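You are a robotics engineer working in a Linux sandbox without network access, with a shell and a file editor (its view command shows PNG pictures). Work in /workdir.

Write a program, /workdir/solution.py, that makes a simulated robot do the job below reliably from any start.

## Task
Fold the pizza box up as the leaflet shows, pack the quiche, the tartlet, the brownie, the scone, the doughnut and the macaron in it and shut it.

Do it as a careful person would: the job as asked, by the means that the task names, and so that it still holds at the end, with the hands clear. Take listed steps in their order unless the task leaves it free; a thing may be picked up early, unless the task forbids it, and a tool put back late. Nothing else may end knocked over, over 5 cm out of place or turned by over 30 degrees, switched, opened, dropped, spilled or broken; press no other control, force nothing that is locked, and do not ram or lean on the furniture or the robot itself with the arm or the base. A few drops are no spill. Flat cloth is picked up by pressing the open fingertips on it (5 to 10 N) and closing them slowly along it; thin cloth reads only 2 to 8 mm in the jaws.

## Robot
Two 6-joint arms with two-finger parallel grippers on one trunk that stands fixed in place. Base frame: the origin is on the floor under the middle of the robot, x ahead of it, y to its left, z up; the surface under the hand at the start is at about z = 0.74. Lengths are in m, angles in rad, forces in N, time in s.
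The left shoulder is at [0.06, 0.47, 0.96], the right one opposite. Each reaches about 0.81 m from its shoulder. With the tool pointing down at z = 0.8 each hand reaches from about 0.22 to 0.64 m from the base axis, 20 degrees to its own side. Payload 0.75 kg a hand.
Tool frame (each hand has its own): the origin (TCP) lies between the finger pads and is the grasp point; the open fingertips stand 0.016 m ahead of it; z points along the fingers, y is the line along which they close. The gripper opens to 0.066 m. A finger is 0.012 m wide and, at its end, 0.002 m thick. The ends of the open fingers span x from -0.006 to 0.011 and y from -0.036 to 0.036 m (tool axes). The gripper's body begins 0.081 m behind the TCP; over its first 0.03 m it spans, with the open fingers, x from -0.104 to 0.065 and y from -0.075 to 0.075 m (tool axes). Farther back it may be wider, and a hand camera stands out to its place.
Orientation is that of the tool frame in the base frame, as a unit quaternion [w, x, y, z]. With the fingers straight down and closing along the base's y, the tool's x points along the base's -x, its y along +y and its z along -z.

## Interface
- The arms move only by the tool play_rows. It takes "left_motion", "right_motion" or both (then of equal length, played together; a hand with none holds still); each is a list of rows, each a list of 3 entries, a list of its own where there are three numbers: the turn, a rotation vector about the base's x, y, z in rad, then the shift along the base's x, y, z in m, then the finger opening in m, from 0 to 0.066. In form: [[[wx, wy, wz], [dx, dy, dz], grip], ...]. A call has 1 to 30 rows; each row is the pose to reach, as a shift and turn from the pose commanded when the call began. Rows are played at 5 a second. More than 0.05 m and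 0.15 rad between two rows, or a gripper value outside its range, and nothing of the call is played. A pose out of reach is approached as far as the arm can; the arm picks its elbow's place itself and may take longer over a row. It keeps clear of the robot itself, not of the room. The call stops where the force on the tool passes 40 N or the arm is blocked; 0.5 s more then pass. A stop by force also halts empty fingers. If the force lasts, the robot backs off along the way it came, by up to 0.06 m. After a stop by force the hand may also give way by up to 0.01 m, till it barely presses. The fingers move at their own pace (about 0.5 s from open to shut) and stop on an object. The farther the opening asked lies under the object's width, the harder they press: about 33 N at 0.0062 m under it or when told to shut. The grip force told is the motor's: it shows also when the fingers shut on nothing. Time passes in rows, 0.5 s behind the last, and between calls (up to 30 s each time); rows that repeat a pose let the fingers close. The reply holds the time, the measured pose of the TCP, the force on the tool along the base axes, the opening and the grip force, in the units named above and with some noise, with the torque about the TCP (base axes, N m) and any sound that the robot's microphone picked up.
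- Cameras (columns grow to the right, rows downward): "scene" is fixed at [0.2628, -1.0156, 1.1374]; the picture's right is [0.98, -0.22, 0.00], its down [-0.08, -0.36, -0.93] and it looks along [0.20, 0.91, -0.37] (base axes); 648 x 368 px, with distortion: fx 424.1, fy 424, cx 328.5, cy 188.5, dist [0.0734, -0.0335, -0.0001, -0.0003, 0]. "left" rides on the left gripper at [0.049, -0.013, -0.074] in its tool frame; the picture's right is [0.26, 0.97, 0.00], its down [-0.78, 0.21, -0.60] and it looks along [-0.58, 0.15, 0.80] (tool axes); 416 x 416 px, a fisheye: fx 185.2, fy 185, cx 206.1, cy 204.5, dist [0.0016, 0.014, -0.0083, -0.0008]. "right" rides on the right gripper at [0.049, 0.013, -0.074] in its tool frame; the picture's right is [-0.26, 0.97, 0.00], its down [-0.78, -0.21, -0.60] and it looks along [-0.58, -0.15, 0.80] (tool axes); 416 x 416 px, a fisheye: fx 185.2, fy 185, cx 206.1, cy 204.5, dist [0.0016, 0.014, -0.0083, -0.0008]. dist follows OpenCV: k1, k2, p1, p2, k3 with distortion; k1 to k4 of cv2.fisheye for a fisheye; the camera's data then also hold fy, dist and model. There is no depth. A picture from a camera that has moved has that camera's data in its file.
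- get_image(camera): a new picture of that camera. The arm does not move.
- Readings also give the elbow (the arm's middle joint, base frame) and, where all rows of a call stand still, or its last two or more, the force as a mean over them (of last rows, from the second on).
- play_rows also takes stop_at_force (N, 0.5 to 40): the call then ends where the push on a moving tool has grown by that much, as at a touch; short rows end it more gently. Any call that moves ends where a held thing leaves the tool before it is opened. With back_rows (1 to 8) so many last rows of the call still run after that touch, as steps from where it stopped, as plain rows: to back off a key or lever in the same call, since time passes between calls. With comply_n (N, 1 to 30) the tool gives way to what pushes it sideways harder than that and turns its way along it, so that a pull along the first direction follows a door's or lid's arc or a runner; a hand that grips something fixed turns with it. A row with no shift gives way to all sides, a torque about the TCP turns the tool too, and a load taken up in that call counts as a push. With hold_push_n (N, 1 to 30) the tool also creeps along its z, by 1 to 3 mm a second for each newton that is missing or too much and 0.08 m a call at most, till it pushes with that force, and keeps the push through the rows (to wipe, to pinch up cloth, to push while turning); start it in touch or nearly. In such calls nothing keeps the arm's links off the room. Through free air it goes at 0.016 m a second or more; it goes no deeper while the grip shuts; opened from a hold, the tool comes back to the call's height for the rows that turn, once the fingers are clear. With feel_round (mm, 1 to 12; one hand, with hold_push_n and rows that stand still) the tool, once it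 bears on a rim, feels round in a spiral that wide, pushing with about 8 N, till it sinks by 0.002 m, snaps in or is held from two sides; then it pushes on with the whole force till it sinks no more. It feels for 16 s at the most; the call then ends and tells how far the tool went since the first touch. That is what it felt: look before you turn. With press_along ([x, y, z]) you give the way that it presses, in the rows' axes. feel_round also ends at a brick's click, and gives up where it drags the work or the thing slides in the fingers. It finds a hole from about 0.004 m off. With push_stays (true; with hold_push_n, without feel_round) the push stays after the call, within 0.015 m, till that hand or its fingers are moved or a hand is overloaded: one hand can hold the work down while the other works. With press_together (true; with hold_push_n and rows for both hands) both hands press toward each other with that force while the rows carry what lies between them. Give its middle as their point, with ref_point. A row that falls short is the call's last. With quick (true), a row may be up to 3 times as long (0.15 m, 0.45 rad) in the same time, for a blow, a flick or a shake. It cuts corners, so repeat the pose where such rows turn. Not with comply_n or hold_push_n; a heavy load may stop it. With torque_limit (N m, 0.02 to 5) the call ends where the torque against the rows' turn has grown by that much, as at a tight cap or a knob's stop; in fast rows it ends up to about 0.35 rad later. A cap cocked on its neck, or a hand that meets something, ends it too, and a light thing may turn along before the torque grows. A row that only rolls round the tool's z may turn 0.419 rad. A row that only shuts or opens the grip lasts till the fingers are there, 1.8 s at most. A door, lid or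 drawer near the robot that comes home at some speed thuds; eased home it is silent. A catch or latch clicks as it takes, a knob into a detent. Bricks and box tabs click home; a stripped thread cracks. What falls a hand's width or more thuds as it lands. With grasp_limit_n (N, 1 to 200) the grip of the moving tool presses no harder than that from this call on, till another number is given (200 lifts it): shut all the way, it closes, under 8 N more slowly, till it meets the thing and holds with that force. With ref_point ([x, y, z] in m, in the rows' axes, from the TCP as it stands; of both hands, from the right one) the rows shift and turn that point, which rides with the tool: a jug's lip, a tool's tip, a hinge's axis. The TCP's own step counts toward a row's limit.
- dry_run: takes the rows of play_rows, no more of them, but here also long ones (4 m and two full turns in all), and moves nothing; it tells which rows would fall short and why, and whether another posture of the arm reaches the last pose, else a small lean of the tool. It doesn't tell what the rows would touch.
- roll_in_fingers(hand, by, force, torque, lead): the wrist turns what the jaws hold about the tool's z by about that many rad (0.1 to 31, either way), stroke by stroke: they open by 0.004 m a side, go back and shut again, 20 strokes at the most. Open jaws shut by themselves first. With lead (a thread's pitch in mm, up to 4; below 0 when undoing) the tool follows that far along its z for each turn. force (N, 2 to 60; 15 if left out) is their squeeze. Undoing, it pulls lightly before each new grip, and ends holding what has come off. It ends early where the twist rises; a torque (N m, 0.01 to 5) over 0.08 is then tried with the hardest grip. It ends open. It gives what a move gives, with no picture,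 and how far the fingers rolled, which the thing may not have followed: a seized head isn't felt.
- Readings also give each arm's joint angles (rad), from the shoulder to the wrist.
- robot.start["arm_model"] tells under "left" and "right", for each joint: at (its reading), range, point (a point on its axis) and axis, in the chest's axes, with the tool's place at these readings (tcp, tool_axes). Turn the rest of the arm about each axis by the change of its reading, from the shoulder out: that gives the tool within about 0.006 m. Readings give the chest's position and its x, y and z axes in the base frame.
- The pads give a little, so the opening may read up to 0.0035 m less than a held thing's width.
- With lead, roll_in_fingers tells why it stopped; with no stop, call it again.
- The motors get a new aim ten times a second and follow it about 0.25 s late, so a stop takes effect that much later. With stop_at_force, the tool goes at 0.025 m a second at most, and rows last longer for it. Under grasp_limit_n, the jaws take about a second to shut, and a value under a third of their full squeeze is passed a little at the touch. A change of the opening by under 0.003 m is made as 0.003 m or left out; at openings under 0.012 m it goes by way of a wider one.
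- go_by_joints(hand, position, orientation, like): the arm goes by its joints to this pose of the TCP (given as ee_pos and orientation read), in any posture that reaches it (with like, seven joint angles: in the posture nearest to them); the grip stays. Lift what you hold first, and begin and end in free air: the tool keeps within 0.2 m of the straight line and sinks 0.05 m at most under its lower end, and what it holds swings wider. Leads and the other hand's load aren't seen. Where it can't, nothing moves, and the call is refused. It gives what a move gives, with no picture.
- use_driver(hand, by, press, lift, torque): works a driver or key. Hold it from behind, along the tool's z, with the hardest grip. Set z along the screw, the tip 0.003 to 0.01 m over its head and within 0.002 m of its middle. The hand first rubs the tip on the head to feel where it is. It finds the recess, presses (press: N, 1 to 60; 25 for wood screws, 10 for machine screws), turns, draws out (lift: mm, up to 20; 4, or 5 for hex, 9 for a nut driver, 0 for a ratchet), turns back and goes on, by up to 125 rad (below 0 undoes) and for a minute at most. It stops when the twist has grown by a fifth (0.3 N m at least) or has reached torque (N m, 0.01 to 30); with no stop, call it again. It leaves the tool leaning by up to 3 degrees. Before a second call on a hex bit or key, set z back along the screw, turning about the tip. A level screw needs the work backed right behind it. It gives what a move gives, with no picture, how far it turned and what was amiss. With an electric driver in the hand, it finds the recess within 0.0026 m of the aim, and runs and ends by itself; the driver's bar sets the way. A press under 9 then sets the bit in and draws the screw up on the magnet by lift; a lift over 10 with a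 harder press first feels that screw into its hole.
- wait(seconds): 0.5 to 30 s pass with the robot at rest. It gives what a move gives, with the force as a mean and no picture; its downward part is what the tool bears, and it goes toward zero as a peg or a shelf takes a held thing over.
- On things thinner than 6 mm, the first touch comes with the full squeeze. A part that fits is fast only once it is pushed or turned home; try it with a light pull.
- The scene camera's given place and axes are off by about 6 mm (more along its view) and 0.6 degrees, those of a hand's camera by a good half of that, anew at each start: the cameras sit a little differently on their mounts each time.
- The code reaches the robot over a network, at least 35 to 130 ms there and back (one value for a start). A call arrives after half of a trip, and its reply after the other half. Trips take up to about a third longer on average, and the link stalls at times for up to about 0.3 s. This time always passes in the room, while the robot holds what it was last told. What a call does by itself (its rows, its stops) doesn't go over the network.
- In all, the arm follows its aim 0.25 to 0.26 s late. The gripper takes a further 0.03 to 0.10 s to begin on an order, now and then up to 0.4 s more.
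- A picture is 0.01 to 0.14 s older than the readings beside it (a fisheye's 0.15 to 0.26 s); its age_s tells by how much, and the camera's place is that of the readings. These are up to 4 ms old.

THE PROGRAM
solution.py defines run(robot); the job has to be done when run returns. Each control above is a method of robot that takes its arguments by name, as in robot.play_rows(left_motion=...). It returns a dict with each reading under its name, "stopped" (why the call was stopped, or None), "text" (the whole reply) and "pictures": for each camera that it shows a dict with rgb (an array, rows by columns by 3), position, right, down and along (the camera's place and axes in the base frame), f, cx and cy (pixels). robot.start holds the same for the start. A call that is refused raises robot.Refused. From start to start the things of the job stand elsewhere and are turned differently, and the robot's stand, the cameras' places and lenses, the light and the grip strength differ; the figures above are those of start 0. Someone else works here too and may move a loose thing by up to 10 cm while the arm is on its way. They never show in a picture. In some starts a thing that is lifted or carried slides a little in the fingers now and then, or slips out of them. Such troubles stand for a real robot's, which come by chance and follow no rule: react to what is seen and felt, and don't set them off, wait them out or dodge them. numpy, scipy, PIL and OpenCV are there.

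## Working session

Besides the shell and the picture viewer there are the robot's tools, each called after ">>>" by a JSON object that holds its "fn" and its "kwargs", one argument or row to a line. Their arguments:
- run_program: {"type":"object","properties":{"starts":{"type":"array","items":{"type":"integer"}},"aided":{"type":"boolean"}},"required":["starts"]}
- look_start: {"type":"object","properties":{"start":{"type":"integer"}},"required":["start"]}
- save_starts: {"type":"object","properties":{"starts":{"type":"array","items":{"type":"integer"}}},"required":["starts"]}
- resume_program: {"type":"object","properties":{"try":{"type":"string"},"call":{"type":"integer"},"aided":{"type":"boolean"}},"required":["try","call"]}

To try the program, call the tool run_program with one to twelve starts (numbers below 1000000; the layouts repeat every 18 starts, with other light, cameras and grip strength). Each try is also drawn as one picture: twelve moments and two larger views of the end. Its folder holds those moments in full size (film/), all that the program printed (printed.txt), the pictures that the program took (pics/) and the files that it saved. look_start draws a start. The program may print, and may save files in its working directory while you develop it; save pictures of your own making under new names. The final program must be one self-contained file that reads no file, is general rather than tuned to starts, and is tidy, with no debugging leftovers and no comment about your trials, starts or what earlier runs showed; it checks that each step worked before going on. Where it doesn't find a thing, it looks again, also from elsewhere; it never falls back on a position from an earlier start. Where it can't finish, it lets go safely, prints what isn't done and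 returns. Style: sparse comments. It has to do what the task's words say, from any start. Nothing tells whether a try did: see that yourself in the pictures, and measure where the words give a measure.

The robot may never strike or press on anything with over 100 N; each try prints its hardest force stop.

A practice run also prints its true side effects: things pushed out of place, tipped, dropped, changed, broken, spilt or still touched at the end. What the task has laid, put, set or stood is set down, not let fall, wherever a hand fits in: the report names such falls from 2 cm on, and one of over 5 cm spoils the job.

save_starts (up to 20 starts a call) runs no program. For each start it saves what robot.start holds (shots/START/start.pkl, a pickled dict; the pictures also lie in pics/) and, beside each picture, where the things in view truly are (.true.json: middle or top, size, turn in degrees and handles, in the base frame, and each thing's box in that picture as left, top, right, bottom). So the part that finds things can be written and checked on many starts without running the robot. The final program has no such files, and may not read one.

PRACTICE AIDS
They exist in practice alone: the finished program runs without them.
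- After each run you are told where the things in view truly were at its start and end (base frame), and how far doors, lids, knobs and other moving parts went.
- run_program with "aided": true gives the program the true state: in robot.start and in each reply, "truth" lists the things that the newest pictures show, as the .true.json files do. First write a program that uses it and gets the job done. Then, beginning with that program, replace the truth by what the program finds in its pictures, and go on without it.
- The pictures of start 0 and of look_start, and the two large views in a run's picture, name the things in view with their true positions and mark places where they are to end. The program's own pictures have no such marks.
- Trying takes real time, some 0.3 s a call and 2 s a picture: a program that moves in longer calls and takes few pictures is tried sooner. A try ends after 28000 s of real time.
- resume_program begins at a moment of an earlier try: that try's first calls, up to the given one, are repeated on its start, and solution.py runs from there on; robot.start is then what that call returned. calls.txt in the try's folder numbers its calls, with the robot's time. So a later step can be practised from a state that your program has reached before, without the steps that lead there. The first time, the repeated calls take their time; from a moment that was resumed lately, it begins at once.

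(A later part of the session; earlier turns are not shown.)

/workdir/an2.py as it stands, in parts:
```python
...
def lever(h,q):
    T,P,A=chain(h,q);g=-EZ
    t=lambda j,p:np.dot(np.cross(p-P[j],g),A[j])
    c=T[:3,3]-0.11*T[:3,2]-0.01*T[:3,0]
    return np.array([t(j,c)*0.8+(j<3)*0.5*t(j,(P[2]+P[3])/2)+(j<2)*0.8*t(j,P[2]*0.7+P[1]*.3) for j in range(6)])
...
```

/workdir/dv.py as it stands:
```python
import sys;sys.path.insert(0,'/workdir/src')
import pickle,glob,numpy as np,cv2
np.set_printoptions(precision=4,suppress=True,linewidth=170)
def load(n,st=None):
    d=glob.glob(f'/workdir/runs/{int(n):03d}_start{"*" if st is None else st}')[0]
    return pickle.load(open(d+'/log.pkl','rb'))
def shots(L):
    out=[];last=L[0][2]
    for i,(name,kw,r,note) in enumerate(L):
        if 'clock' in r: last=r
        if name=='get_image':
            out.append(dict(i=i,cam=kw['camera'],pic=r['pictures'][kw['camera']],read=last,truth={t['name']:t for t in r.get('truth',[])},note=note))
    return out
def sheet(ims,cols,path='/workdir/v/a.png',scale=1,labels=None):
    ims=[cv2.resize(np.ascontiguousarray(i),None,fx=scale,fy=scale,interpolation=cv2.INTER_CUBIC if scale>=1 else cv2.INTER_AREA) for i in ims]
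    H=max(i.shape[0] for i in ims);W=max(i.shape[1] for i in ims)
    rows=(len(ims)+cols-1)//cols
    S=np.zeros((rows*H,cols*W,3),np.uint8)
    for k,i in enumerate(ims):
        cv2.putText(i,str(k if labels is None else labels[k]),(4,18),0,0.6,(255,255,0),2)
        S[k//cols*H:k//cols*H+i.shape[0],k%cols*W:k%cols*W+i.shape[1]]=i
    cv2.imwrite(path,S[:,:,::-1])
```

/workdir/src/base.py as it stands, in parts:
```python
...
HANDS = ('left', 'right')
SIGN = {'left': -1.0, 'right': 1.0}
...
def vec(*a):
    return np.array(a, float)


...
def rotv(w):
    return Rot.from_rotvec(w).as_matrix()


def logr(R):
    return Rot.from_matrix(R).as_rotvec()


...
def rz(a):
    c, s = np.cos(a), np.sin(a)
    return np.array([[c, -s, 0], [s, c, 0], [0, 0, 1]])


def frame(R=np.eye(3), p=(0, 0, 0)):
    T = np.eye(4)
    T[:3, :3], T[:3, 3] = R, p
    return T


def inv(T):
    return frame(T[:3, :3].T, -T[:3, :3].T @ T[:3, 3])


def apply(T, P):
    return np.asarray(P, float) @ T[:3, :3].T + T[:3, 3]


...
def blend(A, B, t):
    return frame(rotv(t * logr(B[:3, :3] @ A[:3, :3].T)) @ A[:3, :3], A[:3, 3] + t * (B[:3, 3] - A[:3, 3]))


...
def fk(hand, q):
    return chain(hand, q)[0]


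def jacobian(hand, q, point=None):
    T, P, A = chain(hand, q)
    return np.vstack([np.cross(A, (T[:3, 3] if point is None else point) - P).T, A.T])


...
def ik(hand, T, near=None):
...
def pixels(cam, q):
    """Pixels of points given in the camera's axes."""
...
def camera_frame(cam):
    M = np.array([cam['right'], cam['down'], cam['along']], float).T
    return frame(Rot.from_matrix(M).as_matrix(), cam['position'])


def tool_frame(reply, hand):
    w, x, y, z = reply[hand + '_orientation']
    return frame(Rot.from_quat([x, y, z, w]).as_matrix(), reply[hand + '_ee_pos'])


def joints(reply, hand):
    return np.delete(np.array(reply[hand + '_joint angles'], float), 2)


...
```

```bash
cd /workdir; cat > an3.py <<'E'
from dv import *
from base import *
from scipy.optimize import least_squares
p,S=pickle.load(open('fit1.pkl','rb'))
exec(open('an2.py').read().split("for st in")[0].split("'rb'))")[1])
for st,h in ((0,'right'),(0,'left'),(13,'right'),(7,'right')):
    L=load(5,st)
    D=[s for s in S if s['st']==st and s['cam']==h];Tb=D[0]['Tb']
    M0=inv(tool_frame(D[0]['read'],h))@camera_frame(D[0]['pic'])
    Q=[joints(s['read'],h) for s in D];G=[lever(h,q) for q in Q]
    DIR=[]
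    for s,q in zip(D,Q):
        j=s['i']-2
        while 'clock' not in L[j][2]: j-=1
        A=tool_frame(L[j][2],h);B=tool_frame(s['read'],h)
        DIR.append(np.tanh((ik(h,B,q)-ik(h,blend(A,B,0.85),q))/0.01))
    tip=apply(inv(M0),[0,0,0.016])
    for mode in (0,1,2,3):
        def err(x):
            out=[]
            for s,q,g,d in zip(D,Q,G,DIR):
                C=camera_frame(s['pic']);Tr=C@inv(M0)
                dq=x[:6]+x[12:18]*[0*d,d,np.sin(q),np.sin(2*q)][mode]+x[18:24]*[0*d,0*d,np.cos(q),np.cos(2*q)][mode]
                Tt=fk(h,q+dq)@inv(fk(h,q))@Tr
                Cp=Tt@M0@frame(rotv(x[6:9]),x[9:12])
                E=(inv(Cp)@Tb@frame(rz(x[24]),(x[25],x[26],0)))@inv(s['r'][0])
                out.append((np.r_[logr(E[:3,:3]),E[:3,3]],apply(E,tip)-tip,Cp,q))
            return out
        def f(x):
            return np.concatenate([np.r_[e[0][:3]/0.004,e[1]/0.001] for e in err(x)]+[x[:6]/0.05,x[6:9]/0.006,x[9:12]/0.003,x[12:24]/0.02,x[24:]/[0.005,.0005,.0005]])
        r=least_squares(f,np.zeros(27),loss='soft_l1');e=err(r.x)
        print(st,h,len(D),mode,'rot mrad',(np.median(np.abs([a[0][:3] for a in e]))*1e3).round(1),'tip mm',np.percentile(np.linalg.norm([b[1] for b in e],axis=1)*1e3,[50,90]).round(1),(r.x[:24]*1e3).round(0).astype(int).tolist())
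        if mode==0 and (st,h)==(0,'right'):
            for a,s,d,g in zip(e,D,DIR,G):
                R=a[2][:3,:3];dq=np.linalg.solve(jacobian(h,a[3]),np.r_[R@a[1],R@a[0][:3]])
                print('  ',s['r'][1],a[3].round(2),(dq*1e3).round(0),d.round(0),(g*1e3).round(0)[3:5])
E
python3 an3.py
```

```text
0 right 21 0 rot mrad 6.7 tip mm [4.3 9.3] [-21, -8, 4, 29, 42, -11, -10, 2, 2, -1, 0, 5, 0, 0, 0, 0, 0, 0, 0, 0, 0, 0, 0, 0]
   240 [ 0.87  0.01  2.27  0.06  0.42 -0.89] [-9. -3. -2. -7.  6. 10.] [ 1.  1. -1.  1. -1. -1.] [-6. 35.]
   155 [ 0.8   0.73  1.02  0.04  1.07 -1.42] [  4. -23.  45.  -5. -29.  12.] [-1.  1. -1. -0.  1. -1.] [-10.  24.]
   320 [0.46 0.5  1.74 0.76 0.86 0.31] [ -0.   4.  -6.  -1.   7. -20.] [-1. -1.  1.  1. -1.  1.] [-25.  -1.]
   274 [ 0.34  0.21  2.14  0.4   0.49 -1.2 ] [  5.   7. -20.  -4.  18.  29.] [-1. -1.  1.  1. -1. -1.] [-14.  20.]
   302 [ 0.81  0.29  1.76 -0.33  0.92 -0.46] [ 12.  28. -39.   8.  10.  14.] [-1. -1.  1. -1. -0. -1.] [12. 17.]
   242 [0.55 0.39 1.84 0.26 0.74 0.34] [ 3. -4.  5.  2. -8. -4.] [-1.  1.  1.  1. -1.  1.] [-7. 18.]
   196 [ 0.78  0.23  2.    0.91  0.51 -1.27] [-14.   1.  -8. -19.   4.  25.] [ 1.  1.  0.  1.  1. -1.] [-24.  11.]
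   239 [ 0.28  0.09  2.2   0.35  0.4  -0.61] [ 17.   2.   2.  19.  -1. -12.] [-1. -1. -1. -1.  1.  1.] [-9. 34.]
   189 [ 1.09  0.88  0.86 -0.64  1.37 -1.06] [-8. -1.  5.  6. -0. 12.] [ 1.  1. -1. -1.  1. -1.] [36.  3.]
   319 [0.97 0.67 1.36 0.02 1.48 0.82] [  2.  10. -23.  -9.  12. -23.] [-1. -1.  1.  1. -1.  1.] [  4. -21.]
   204 [ 0.65  0.55  1.37  0.34  0.92 -0.18] [-3. -1.  5. -3.  4. -1.] [-1.  1. -1.  1. -1. -1.] [-18.  26.]
   158 [ 0.78  0.47  1.54 -0.    0.58 -0.62] [-14.  -1.  -6.  26.   7.  -5.] [ 1.  1.  1. -1. -1. -1.] [-4. 43.]
   172 [ 0.73  0.49  1.63  0.22  1.1  -0.66] [ -3.  10. -18. -12. -17.  -2.] [-0.  0.  1.  1.  1. -0.] [-16.  -0.]
   179 [ 0.06  0.29  2.1   0.54  0.51 -0.84] [ 20.   0.  -6. -23.  19.  11.] [-1. -1.  1.  1. -1. -1.] [-14.  16.]
   402 [ 0.83  0.24  1.8  -0.25  1.    1.28] [ -8.  -9.  20.  -7. -28. -22.] [ 1.  1. -1.  1.  1.  1.] [20.  9.]
   268 [0.95 0.59 1.48 0.   0.98 0.72] [-0.  0.  5.  1. -7. -1.] [ 1.  1. -1.  1.  1. -1.] [ 5. 13.]
   322 [ 0.22 -0.02  2.2   0.32  0.58 -0.  ] [ 35.  11. -10. -28.   5.  41.] [-1. -1.  1.  1. -0. -1.] [-8. 32.]
   257 [ 0.89  0.12  2.16  0.13  0.42 -0.41] [-17.  -6.  10.  14.  -5.  -2.] [ 1.  1. -1. -1. -0. -1.] [-5. 37.]
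   394 [ 0.64  0.42  1.61  0.04  1.44 -0.57] [  0.   5. -10.   7.  -6.  -3.] [-1.  1. -1. -1.  1. -1.] [ -6. -17.]
   352 [ 0.08  0.28  1.87  0.71  1.1  -0.78] [  5.   3.  -4. -15.   7.  -2.] [-1. -0.  1.  1. -1. -1.] [-37.  -9.]
   200 [ 0.87  0.3   1.87  0.3   0.41 -0.64] [ -8.  -2.   0.  33.   8. -36.] [ 1.  1. -1. -1. -1.  1.] [-9. 41.]
0 right 21 1 rot mrad 4.3 tip mm [3.8 7. ] [-24, 4, -10, 29, 41, -15, -7, 3, 2, -1, 0, 3, -8, -3, -5, -9, -5, -11, 0, 0, 0, 0, 0, 0]
0 right 21 2 rot mrad 3.1 tip mm [3.3 5.3] [4, 12, 23, 24, 43, -19, -11, 0, 0, -3, 3, 0, -51, -20, -38, -5, -13, -16, 8, 12, 15, 9, 0, 5]
0 right 21 3 rot mrad 3.6 tip mm [3.  5.7] [-10, 10, -1, 31, 36, -16, -12, -1, -1, -3, 4, 0, -17, -4, 10, -1, -3, -11, 22, 14, 12, 4, 5, 1]
0 left 18 0 rot mrad 5.9 tip mm [2.5 6. ] [9, -6, 14, -3, -41, 28, -4, 4, 1, 2, 0, -4, 0, 0, 0, 0, 0, 0, 0, 0, 0, 0, 0, 0]
0 left 18 1 rot mrad 3.8 tip mm [2.2 4.9] [10, -7, 15, -1, -40, 27, -4, 3, 1, 2, -1, -3, -4, -1, -4, -5, -4, -9, 0, 0, 0, 0, 0, 0]
0 left 18 2 rot mrad 4.9 tip mm [2.6 4.9] [9, -8, 6, -48, -49, 39, -4, 4, 1, 3, -1, -3, -6, -16, 8, -10, -3, -6, 9, 8, 24, 47, 17, -15]
0 left 18 3 rot mrad 4.6 tip mm [2.5 5.1] [10, -6, 15, -24, -45, 30, -4, 3, 1, 3, -1, -3, 1, -7, 13, -4, 6, -4, 5, 8, 2, 24, 7, -9]
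13 right 16 0 rot mrad 5.3 tip mm [2.4 5.7] [-9, -11, 14, 23, -8, 28, -6, 2, 2, 3, 3, -1, 0, 0, 0, 0, 0, 0, 0, 0, 0, 0, 0, 0]
13 right 16 1 rot mrad 2.1 tip mm [1.8 3.3] [-8, -9, 13, 26, -12, 27, -5, 2, 1, 2, 3, -2, -4, -3, -5, -7, -7, -6, 0, 0, 0, 0, 0, 0]
13 right 16 2 rot mrad 5.1 tip mm [1.9 3.7] [-9, -4, 55, 24, -8, 30, -8, 0, 0, 3, 3, -3, -13, -11, -40, -9, -14, -9, 9, 2, 24, 4, 8, -3]
13 right 16 3 rot mrad 4.0 tip mm [2.1 3.8] [-9, -16, 33, 26, -15, 26, -8, 0, 0, 3, 4, -3, -3, 1, 19, -4, 3, -6, 9, 13, 17, 3, 8, 0]
7 right 22 0 rot mrad 2.7 tip mm [1.4 2.4] [-38, 2, -4, 73, 44, -52, -3, 5, 3, -2, -2, -1, 0, 0, 0, 0, 0, 0, 0, 0, 0, 0, 0, 0]
7 right 22 1 rot mrad 1.5 tip mm [1.  1.7] [-38, 4, -7, 73, 43, -52, -2, 6, 3, -2, -2, -2, -2, -1, -2, -3, -3, -3, 0, 0, 0, 0, 0, 0]
7 right 22 2 rot mrad 2.1 tip mm [1.1 1.7] [-39, 7, 9, 63, 41, -55, -2, 5, 3, -2, -1, -2, -7, -5, -16, 2, -2, -5, 9, 0, 5, 11, 1, 3]
7 right 22 3 rot mrad 1.8 tip mm [1.2 1.7] [-37, 6, -2, 71, 40, -52, -3, 4, 3, -2, -1, -2, -1, -2, 4, 2, 0, -4, 6, 2, 5, 3, 1, 0]
```

```bash
cd /workdir; cat > an4.py <<'E'
from dv import *
from base import *
exec(open('an2.py').read().split("for st in")[0].split("'rb'))")[1])
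for n,st in ((5,0),(5,7),(4,0)):
  L=load(n,st)
  for hh in HANDS:
    X=[];Y=[];G=[];QQ=[]
    for name,kw,r,note in (L[1:] if n==5 else L[-34:]):
        if name=='get_image' or note[0]!=hh: continue
        h,T=note;q=joints(r,h);qc=ik(h,T,q)
        X.append(qc-q);Y.append(-jacobian(h,q).T@np.r_[r[h+'_wrist_force'],r[h+'_ft_torque']]);G.append(lever(h,q))
    if not X: continue
    X,Y,G=map(np.array,(X,Y,G))
    print(n,st,hh,len(X))
    for j in range(6):
        A=np.c_[Y[:,j],np.ones(len(X)),G[:,j]*(n==5)]
        c=np.linalg.lstsq(A,X[:,j],rcond=None)[0]
        print('   j',j,'kp %.0f'%(1/c[0]),'bias,grav',(c[1:]*1e3).round(1),'rms',(np.std(A@c-X[:,j])*1e3).round(1), 'tau sd',Y[:,j].std().round(2))
L=load(5,0)
for k in (3,20,50,90,110,112): 
    r=L[k][2]
    if 'clock' in r: print(r['clock'],r['right_ee_pos'],r['right_joint angles'])
for k in (112,113,114,115,116,117,118,120,130,150,180,210): 
    r=L[k][2]
    if 'clock' in r: print(r['clock'],r['left_ee_pos'],r['left_joint angles'])
E
python3 an4.py
```

```text
5 0 left 86
   j 0 kp 2020 bias,grav [0.6 0. ] rms 3.2 tau sd 0.36
   j 1 kp 355 bias,grav [-17.9  -5. ] rms 14.1 tau sd 0.5
   j 2 kp 114 bias,grav [ 15.7 -71.4] rms 5.8 tau sd 0.97
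   j 3 kp 515 bias,grav [  -0.8 -183.2] rms 5.6 tau sd 0.11
   j 4 kp -1699 bias,grav [  -0.4 -118.1] rms 4.7 tau sd 0.69
   j 5 kp 8 bias,grav [  1.3 451.2] rms 6.1 tau sd 0.04
5 0 right 87
   j 0 kp 439 bias,grav [-0.3  0. ] rms 4.5 tau sd 0.3
   j 1 kp 80 bias,grav [-17.7  -1.5] rms 11.4 tau sd 0.43
   j 2 kp 80 bias,grav [ 12.5 -72. ] rms 5.9 tau sd 0.75
   j 3 kp -889 bias,grav [   0.9 -141.2] rms 5.7 tau sd 0.09
   j 4 kp -422 bias,grav [   0.8 -122.9] rms 4.9 tau sd 0.47
   j 5 kp 14 bias,grav [   0.3 -215.8] rms 7.0 tau sd 0.03
5 7 left 86
   j 0 kp 1161 bias,grav [1. 0.] rms 4.7 tau sd 0.29
   j 1 kp 123 bias,grav [-16.3  -6.3] rms 14.4 tau sd 0.4
   j 2 kp 99 bias,grav [ 13.4 -62.6] rms 8.5 tau sd 0.78
   j 3 kp 109 bias,grav [  -0.4 -223.5] rms 5.4 tau sd 0.1
   j 4 kp -529 bias,grav [ -1.5 -91.2] rms 6.0 tau sd 0.59
   j 5 kp 8 bias,grav [  1.1 173.3] rms 6.3 tau sd 0.04
5 7 right 87
   j 0 kp 396 bias,grav [-2.5  0. ] rms 5.7 tau sd 0.28
   j 1 kp 70 bias,grav [-12.9 -10. ] rms 10.8 tau sd 0.48
   j 2 kp 85 bias,grav [  21.1 -104. ] rms 7.9 tau sd 0.7
   j 3 kp -132 bias,grav [   2.4 -151.2] rms 6.0 tau sd 0.09
   j 4 kp -1320 bias,grav [  0.5 -40.1] rms 6.2 tau sd 0.44
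   j 5 kp 7 bias,grav [ -2.5 394.5] rms 8.0 tau sd 0.04
4 0 left 1
   j 0 kp -536 bias,grav [7.2 0. ] rms 0.0 tau sd 0.0
   j 1 kp 253 bias,grav [-11.7   0. ] rms 0.0 tau sd 0.0
   j 2 kp 249 bias,grav [5.9 0. ] rms 0.0 tau sd 0.0
   j 3 kp 239 bias,grav [-27.4   0. ] rms 0.0 tau sd 0.0
   j 4 kp -170 bias,grav [-9.3  0. ] rms 0.0 tau sd 0.0
   j 5 kp -1272 bias,grav [26.9  0. ] rms 0.0 tau sd 0.0
4 0 right 32
   j 0 kp -5813423150392268800 bias,grav [6.5 0. ] rms 0.0 tau sd 0.23
   j 1 kp 201 bias,grav [-3.4  0. ] rms 8.3 tau sd 4.24
   j 2 kp 710 bias,grav [8.2 0. ] rms 2.3 tau sd 0.73
   j 3 kp 2469 bias,grav [-28.1   0. ] rms 0.3 tau sd 0.08
   j 4 kp 108 bias,grav [-43.4   0. ] rms 3.0 tau sd 1.28
   j 5 kp 707 bias,grav [28.6  0. ] rms 0.8 tau sd 0.02
5.8 [0.3292, -0.4191, 0.9448] [0.187, -0.185, 0.0, 2.171, -0.002, 1.175, 0.185]
21.4 [0.3281, -0.4195, 0.9444] [0.185, -0.187, 0.0, 2.176, 0.0, 1.175, 0.183]
127.4 [0.2979, -0.178, 0.8852] [0.874, 0.009, 0.0, 2.267, 0.058, 0.422, -0.887]
128.6 [0.2775, -0.1818, 0.8815] [0.925, -0.014, 0.0, 2.292, 0.0, 0.466, -0.934]
128.6 [0.3288, 0.4184, 0.9447] [0.188, -0.185, 0.0, 2.173, 0.002, 1.175, 0.18]
129.5 [0.3287, 0.4185, 0.9447] [0.188, -0.185, 0.0, 2.173, 0.002, 1.175, 0.18]
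130.3 [0.3286, 0.4185, 0.9446] [0.188, -0.185, 0.0, 2.173, 0.002, 1.175, 0.18]
132.3 [0.3284, 0.4188, 0.9446] [0.187, -0.187, 0.0, 2.173, 0.002, 1.175, 0.18]
133.4 [0.3283, 0.419, 0.9445] [0.187, -0.187, 0.0, 2.175, 0.002, 1.175, 0.18]
134.4 [0.3282, 0.4191, 0.9445] [0.187, -0.187, 0.0, 2.175, 0.002, 1.175, 0.18]
140.3 [0.3278, 0.4194, 0.9444] [0.187, -0.187, 0.0, 2.176, 0.002, 1.176, 0.18]
152.5 [0.3273, 0.4197, 0.9446] [0.185, -0.188, 0.0, 2.176, 0.002, 1.176, 0.182]
174.3 [0.3271, 0.4201, 0.945] [0.185, -0.19, 0.0, 2.178, 0.0, 1.176, 0.182]
237.6 [0.3271, 0.4206, 0.9455] [0.183, -0.194, 0.0, 2.178, 0.0, 1.176, 0.183]
```

```bash
cd /workdir; cat > an5.py <<'E'
from dv import *
from base import *
from scipy.ndimage import map_coordinates
p,S=pickle.load(open('fit1.pkl','rb'))
ims=[]
for st in (0,7,13):
  for h in HANDS:
    D=[s for s in shots(load(5,st)) if s['cam']==h]
    M=np.mean([inv(tool_frame(s['read'],h))@camera_frame(s['pic']) for s in D],0)
    if st==0: print(h,M)
    im=np.percentile([s['pic']['rgb'] for s in D],60,axis=0).astype(np.uint8)
    k=5;x0,y0=100,125
    big=cv2.resize(im[y0:y0+110,x0:x0+215],None,fx=k,fy=k,interpolation=cv2.INTER_CUBIC)
    big=np.clip(big*1.6,0,255).astype(np.uint8)
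    for y in (-0.033,0.033,-0.035,0.035):
      for x in (-0.006,0.006):
        uv=pixels(D[0]['pic'],apply(inv(M),[[x,y,0.016]]))[0]
        cv2.circle(big,tuple(((uv-[x0,y0]+.5)*k).astype(int)),2,(255,0,0),-1)
    ims.append(big)
sheet(ims,2,scale=0.8)
E
python3 an5.py
```

```text
left [[ 0.2559 -0.7756 -0.5771  0.0489]
 [ 0.9667  0.2051  0.1531 -0.0129]
 [-0.0004 -0.597   0.8022 -0.0731]
 [ 0.      0.      0.      1.    ]]
right [[-0.2554 -0.7761 -0.5765  0.0486]
 [ 0.9668 -0.205  -0.1524  0.0127]
 [ 0.0001 -0.5964  0.8027 -0.0733]
 [ 0.      0.      0.      1.    ]]
```

View /workdir/v/a.png

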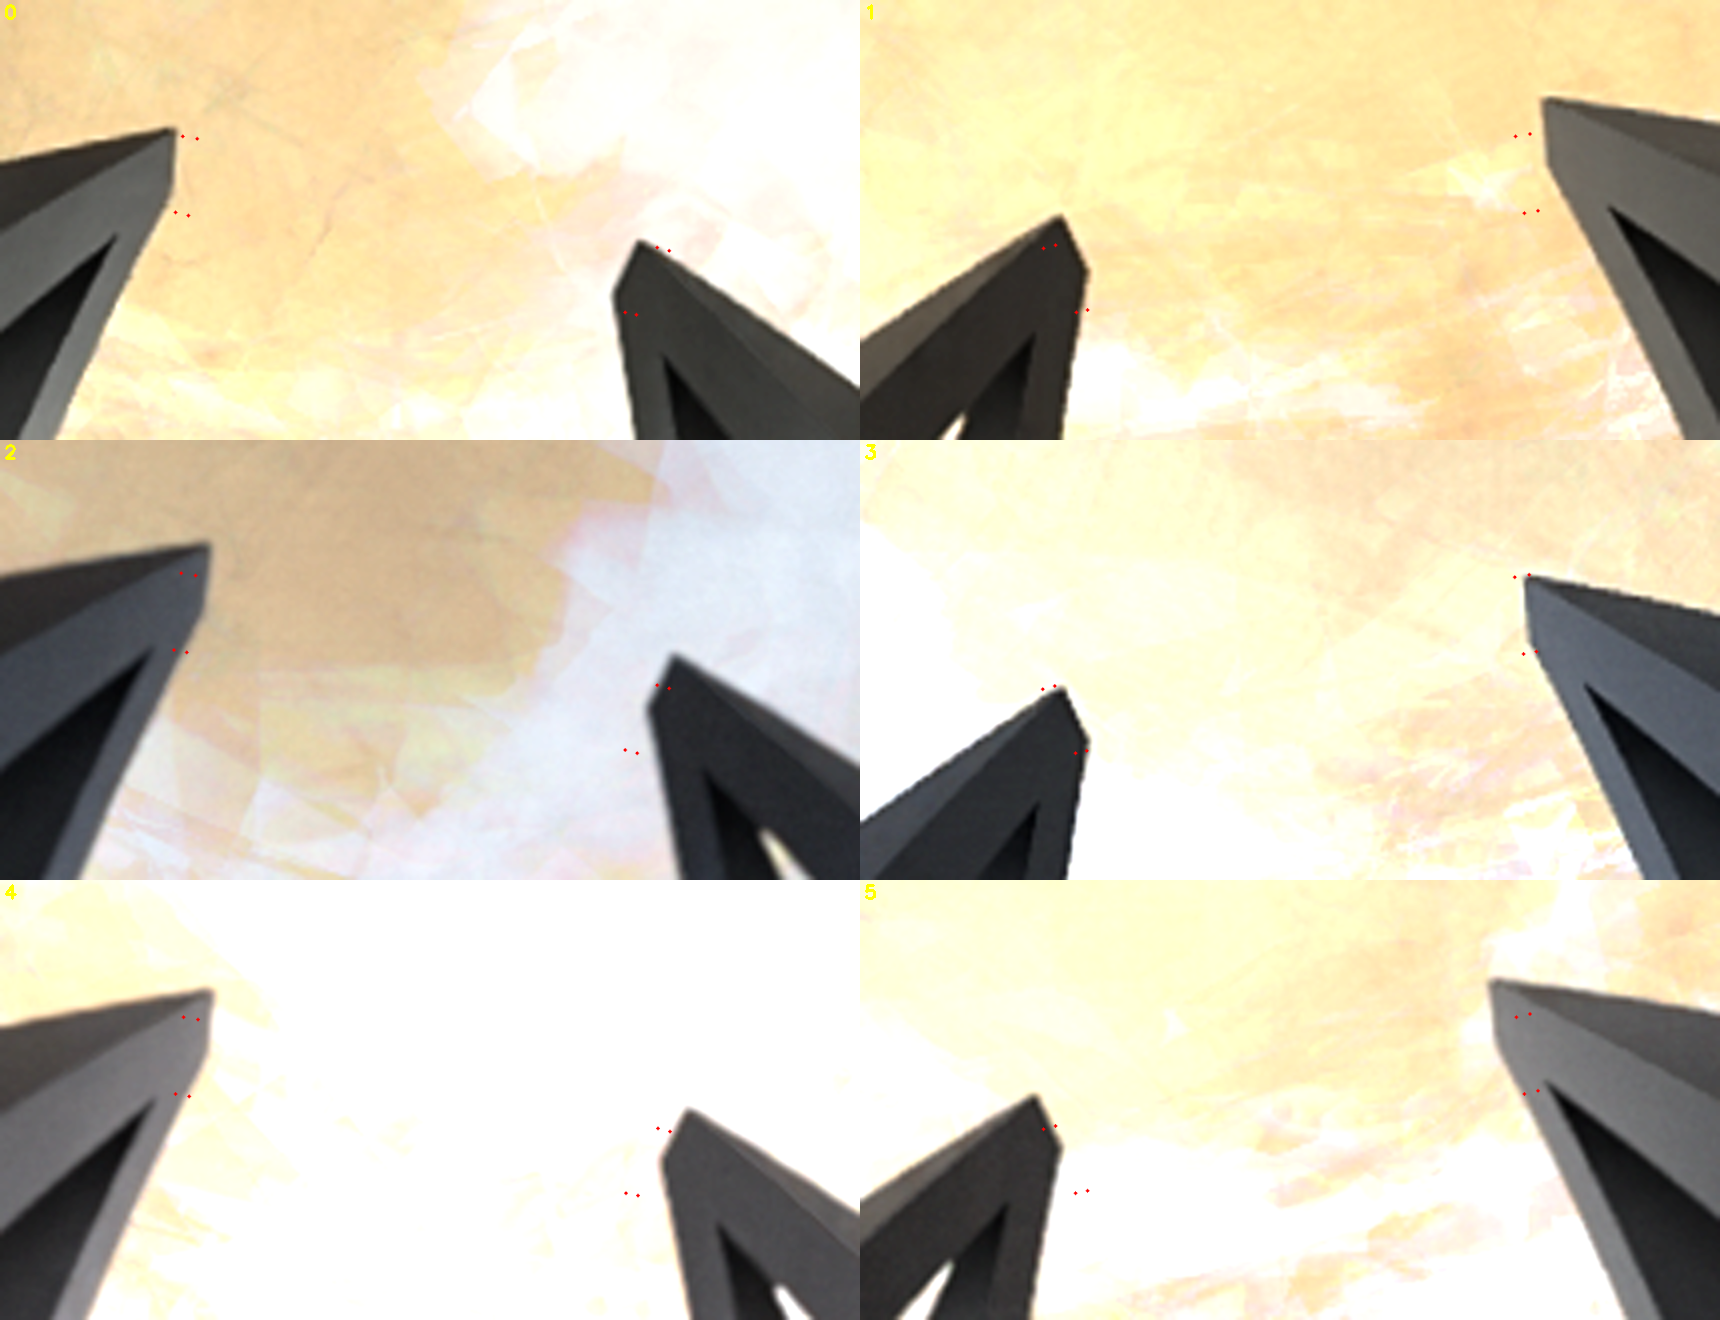

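```bash
cd /workdir; cat > an6.py <<'E'
from dv import *
from base import *
from scipy.ndimage import map_coordinates
from scipy.optimize import least_squares
MOUNT={h:frame(Rot.from_matrix(np.array([[-s*0.2556,-0.7758,-0.5768],[0.9667,-s*0.205,-s*0.1528],[0,-0.5967,0.8024]])).as_matrix(),(0.0488,s*0.0128,-0.0732)) for h,s in SIGN.items()}
items=[]
for st in range(18):
    s=pickle.load(open(f'shots/{st}/start.pkl','rb'))
    for h in HANDS: items.append((h,s['pictures'][h],s['pictures'][h]['rgb']))
# edges: tip, camera side, far side
def pts(m):
    out=[]
    for s in (-1,1):
        a=vec(m[0],s*0.033,0.016);b=vec(m[1],s*0.033,0.016)
        for t in np.linspace(.2,.8,4): out.append((a+(b-a)*t,vec(1,0,0),vec(0,0,1)))
        for t in np.linspace(0.002,0.03,8):
            d=vec(m[2],s*m[3],-1);out.append((a+d*t+vec(0,s*m[6],0),d,vec(1,0,0)))
            d=vec(m[4],s*m[5],-1);out.append((b+d*t,d,vec(-1,0,0)))
    return map(np.array,zip(*out))
m=np.array([0.005,-0.005,0.5,0.1,-0.25,0.05,0.0])
X=np.zeros((len(items),6))
def match(k,rad):
    h,pic,im=items[k];C=inv(MOUNT[h]@frame(rotv(X[k,:3]),X[k,3:]));P,D,O=pts(m)
    uv=pixels(pic,apply(C,P));t=pixels(pic,apply(C,P+D*1e-3))-uv;n=np.c_[-t[:,1],t[:,0]];n/=np.linalg.norm(n,axis=1)[:,None]
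    n*=np.sign(((pixels(pic,apply(C,P+O*1e-3))-uv)*n).sum(1))[:,None]
    s=np.arange(-rad,rad+.1,.5);Y=uv[:,None]+s[None,:,None]*n[:,None]
    v=map_coordinates(cv2.GaussianBlur(im.astype(np.float32).mean(2),(0,0),.7),[Y[...,1],Y[...,0]],order=1);g=v[:,2:]-v[:,:-2]
    j=g[:,1:-1].argmax(1)+1;i=np.arange(len(j));a,b,c=g[i,j-1],g[i,j],g[i,j+1]
    return b>12,uv+(s[1:-1][j]+0.5*np.clip(0.5*(a-c)/np.minimum(a-2*b+c,-1e-6),-1,1))[:,None]*n,n
def res(k,x,P,M):
    h,pic,im=items[k];return ((pixels(pic,apply(inv(MOUNT[h]@frame(rotv(x[:3]),x[3:])),P))-M[1])*M[2]).sum(1)[M[0]]/0.5
for it,rad in enumerate([16,12,8,5,4,3,3,3]):
    MM=[match(k,rad) for k in range(len(items))]
    from scipy.sparse import lil_matrix
    def f(z):
        P=next(pts(z[:7]));Xs=z[7:].reshape(-1,6)
        return np.concatenate([np.r_[res(k,Xs[k],P,MM[k]),Xs[k,:3]/0.005,Xs[k,3:]/0.003] for k in range(len(items))]+[(z[:7]-[0.005,-0.005,0.5,0.1,-0.25,0.05,0])/[.003,.003,.3,.1,.3,.1,.001]])
    n=[MM[k][0].sum()+6 for k in range(len(items))];sp=lil_matrix((sum(n)+7,7+X.size));sp[:,:7]=1;o=0
    for k in range(len(items)): sp[o:o+n[k],7+6*k:13+6*k]=1;o+=n[k]
    r=least_squares(f,np.r_[m,X.ravel()],loss='soft_l1',jac_sparsity=sp,x_scale='jac',max_nfev=30);m=r.x[:7];X=r.x[7:].reshape(-1,6)
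    print(m,np.median(np.abs(r.fun))*.5)
print((X.mean(0)*1e3).round(1),(X.std(0)*1e3).round(1));print((X[[0,1,14,15,26,27]]*1e3).round(1))
P=next(pts(m));print(np.round([np.median(np.abs(res(k,X[k],P,MM[k])))*.5 for k in range(len(items))],2))
E
python3 an6.py
```

```text
[ 0.0083 -0.0028  0.3071  0.2496 -0.244   0.0467  0.0088] 0.29093645365547616
[ 0.0077 -0.0018  0.2155  0.4558 -0.3378  0.0915  0.0008] 0.14596867513680517
[ 0.0081 -0.0016  0.2082  0.3976 -0.3491  0.0944  0.0026] 0.12941534546414418
[ 0.0083 -0.0016  0.2022  0.4214 -0.3503  0.095   0.002 ] 0.12299754010882022
[ 0.0083 -0.0015  0.2051  0.4125 -0.3467  0.0932  0.0021] 0.11260896221879485
[ 0.0083 -0.0015  0.2036  0.418  -0.3503  0.0945  0.0021] 0.11320925933833792
[ 0.0083 -0.0015  0.204   0.4165 -0.3486  0.0939  0.0021] 0.11223197190850344
[ 0.0083 -0.0015  0.2046  0.4148 -0.3502  0.0945  0.0021] 0.11346888846196027
[-0.2  0.7  2.1  0.5  1.1 -2.4] [2.2 1.9 3.8 2.2 2.4 6.5]
[[  1.7   1.8  -2.2   3.2  -0.7  -1.8]
 [ -3.3  -0.5   1.9  -2.9   1.8   3. ]
 [ -2.2   7.4   6.5   2.7   8.4 -20.3]
 [  1.7   0.7   3.4  -1.8  -1.6  -1.8]
 [ -0.4  -1.9  17.4  -0.6   3.6  -6.3]
 [ -0.4   1.6   2.2   2.6   3.2  -2.4]]
[0.12 0.1  0.16 0.08 0.09 0.14 0.29 0.08 0.1  0.07 0.14 0.09 0.09 0.06 0.25 0.07 0.08 0.16 0.14 0.07 0.09 0.1  0.1  0.06 0.17 0.13 0.12 0.08 0.09 0.11 0.09 0.1  0.25
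 0.12 0.1  0.1 ]
```

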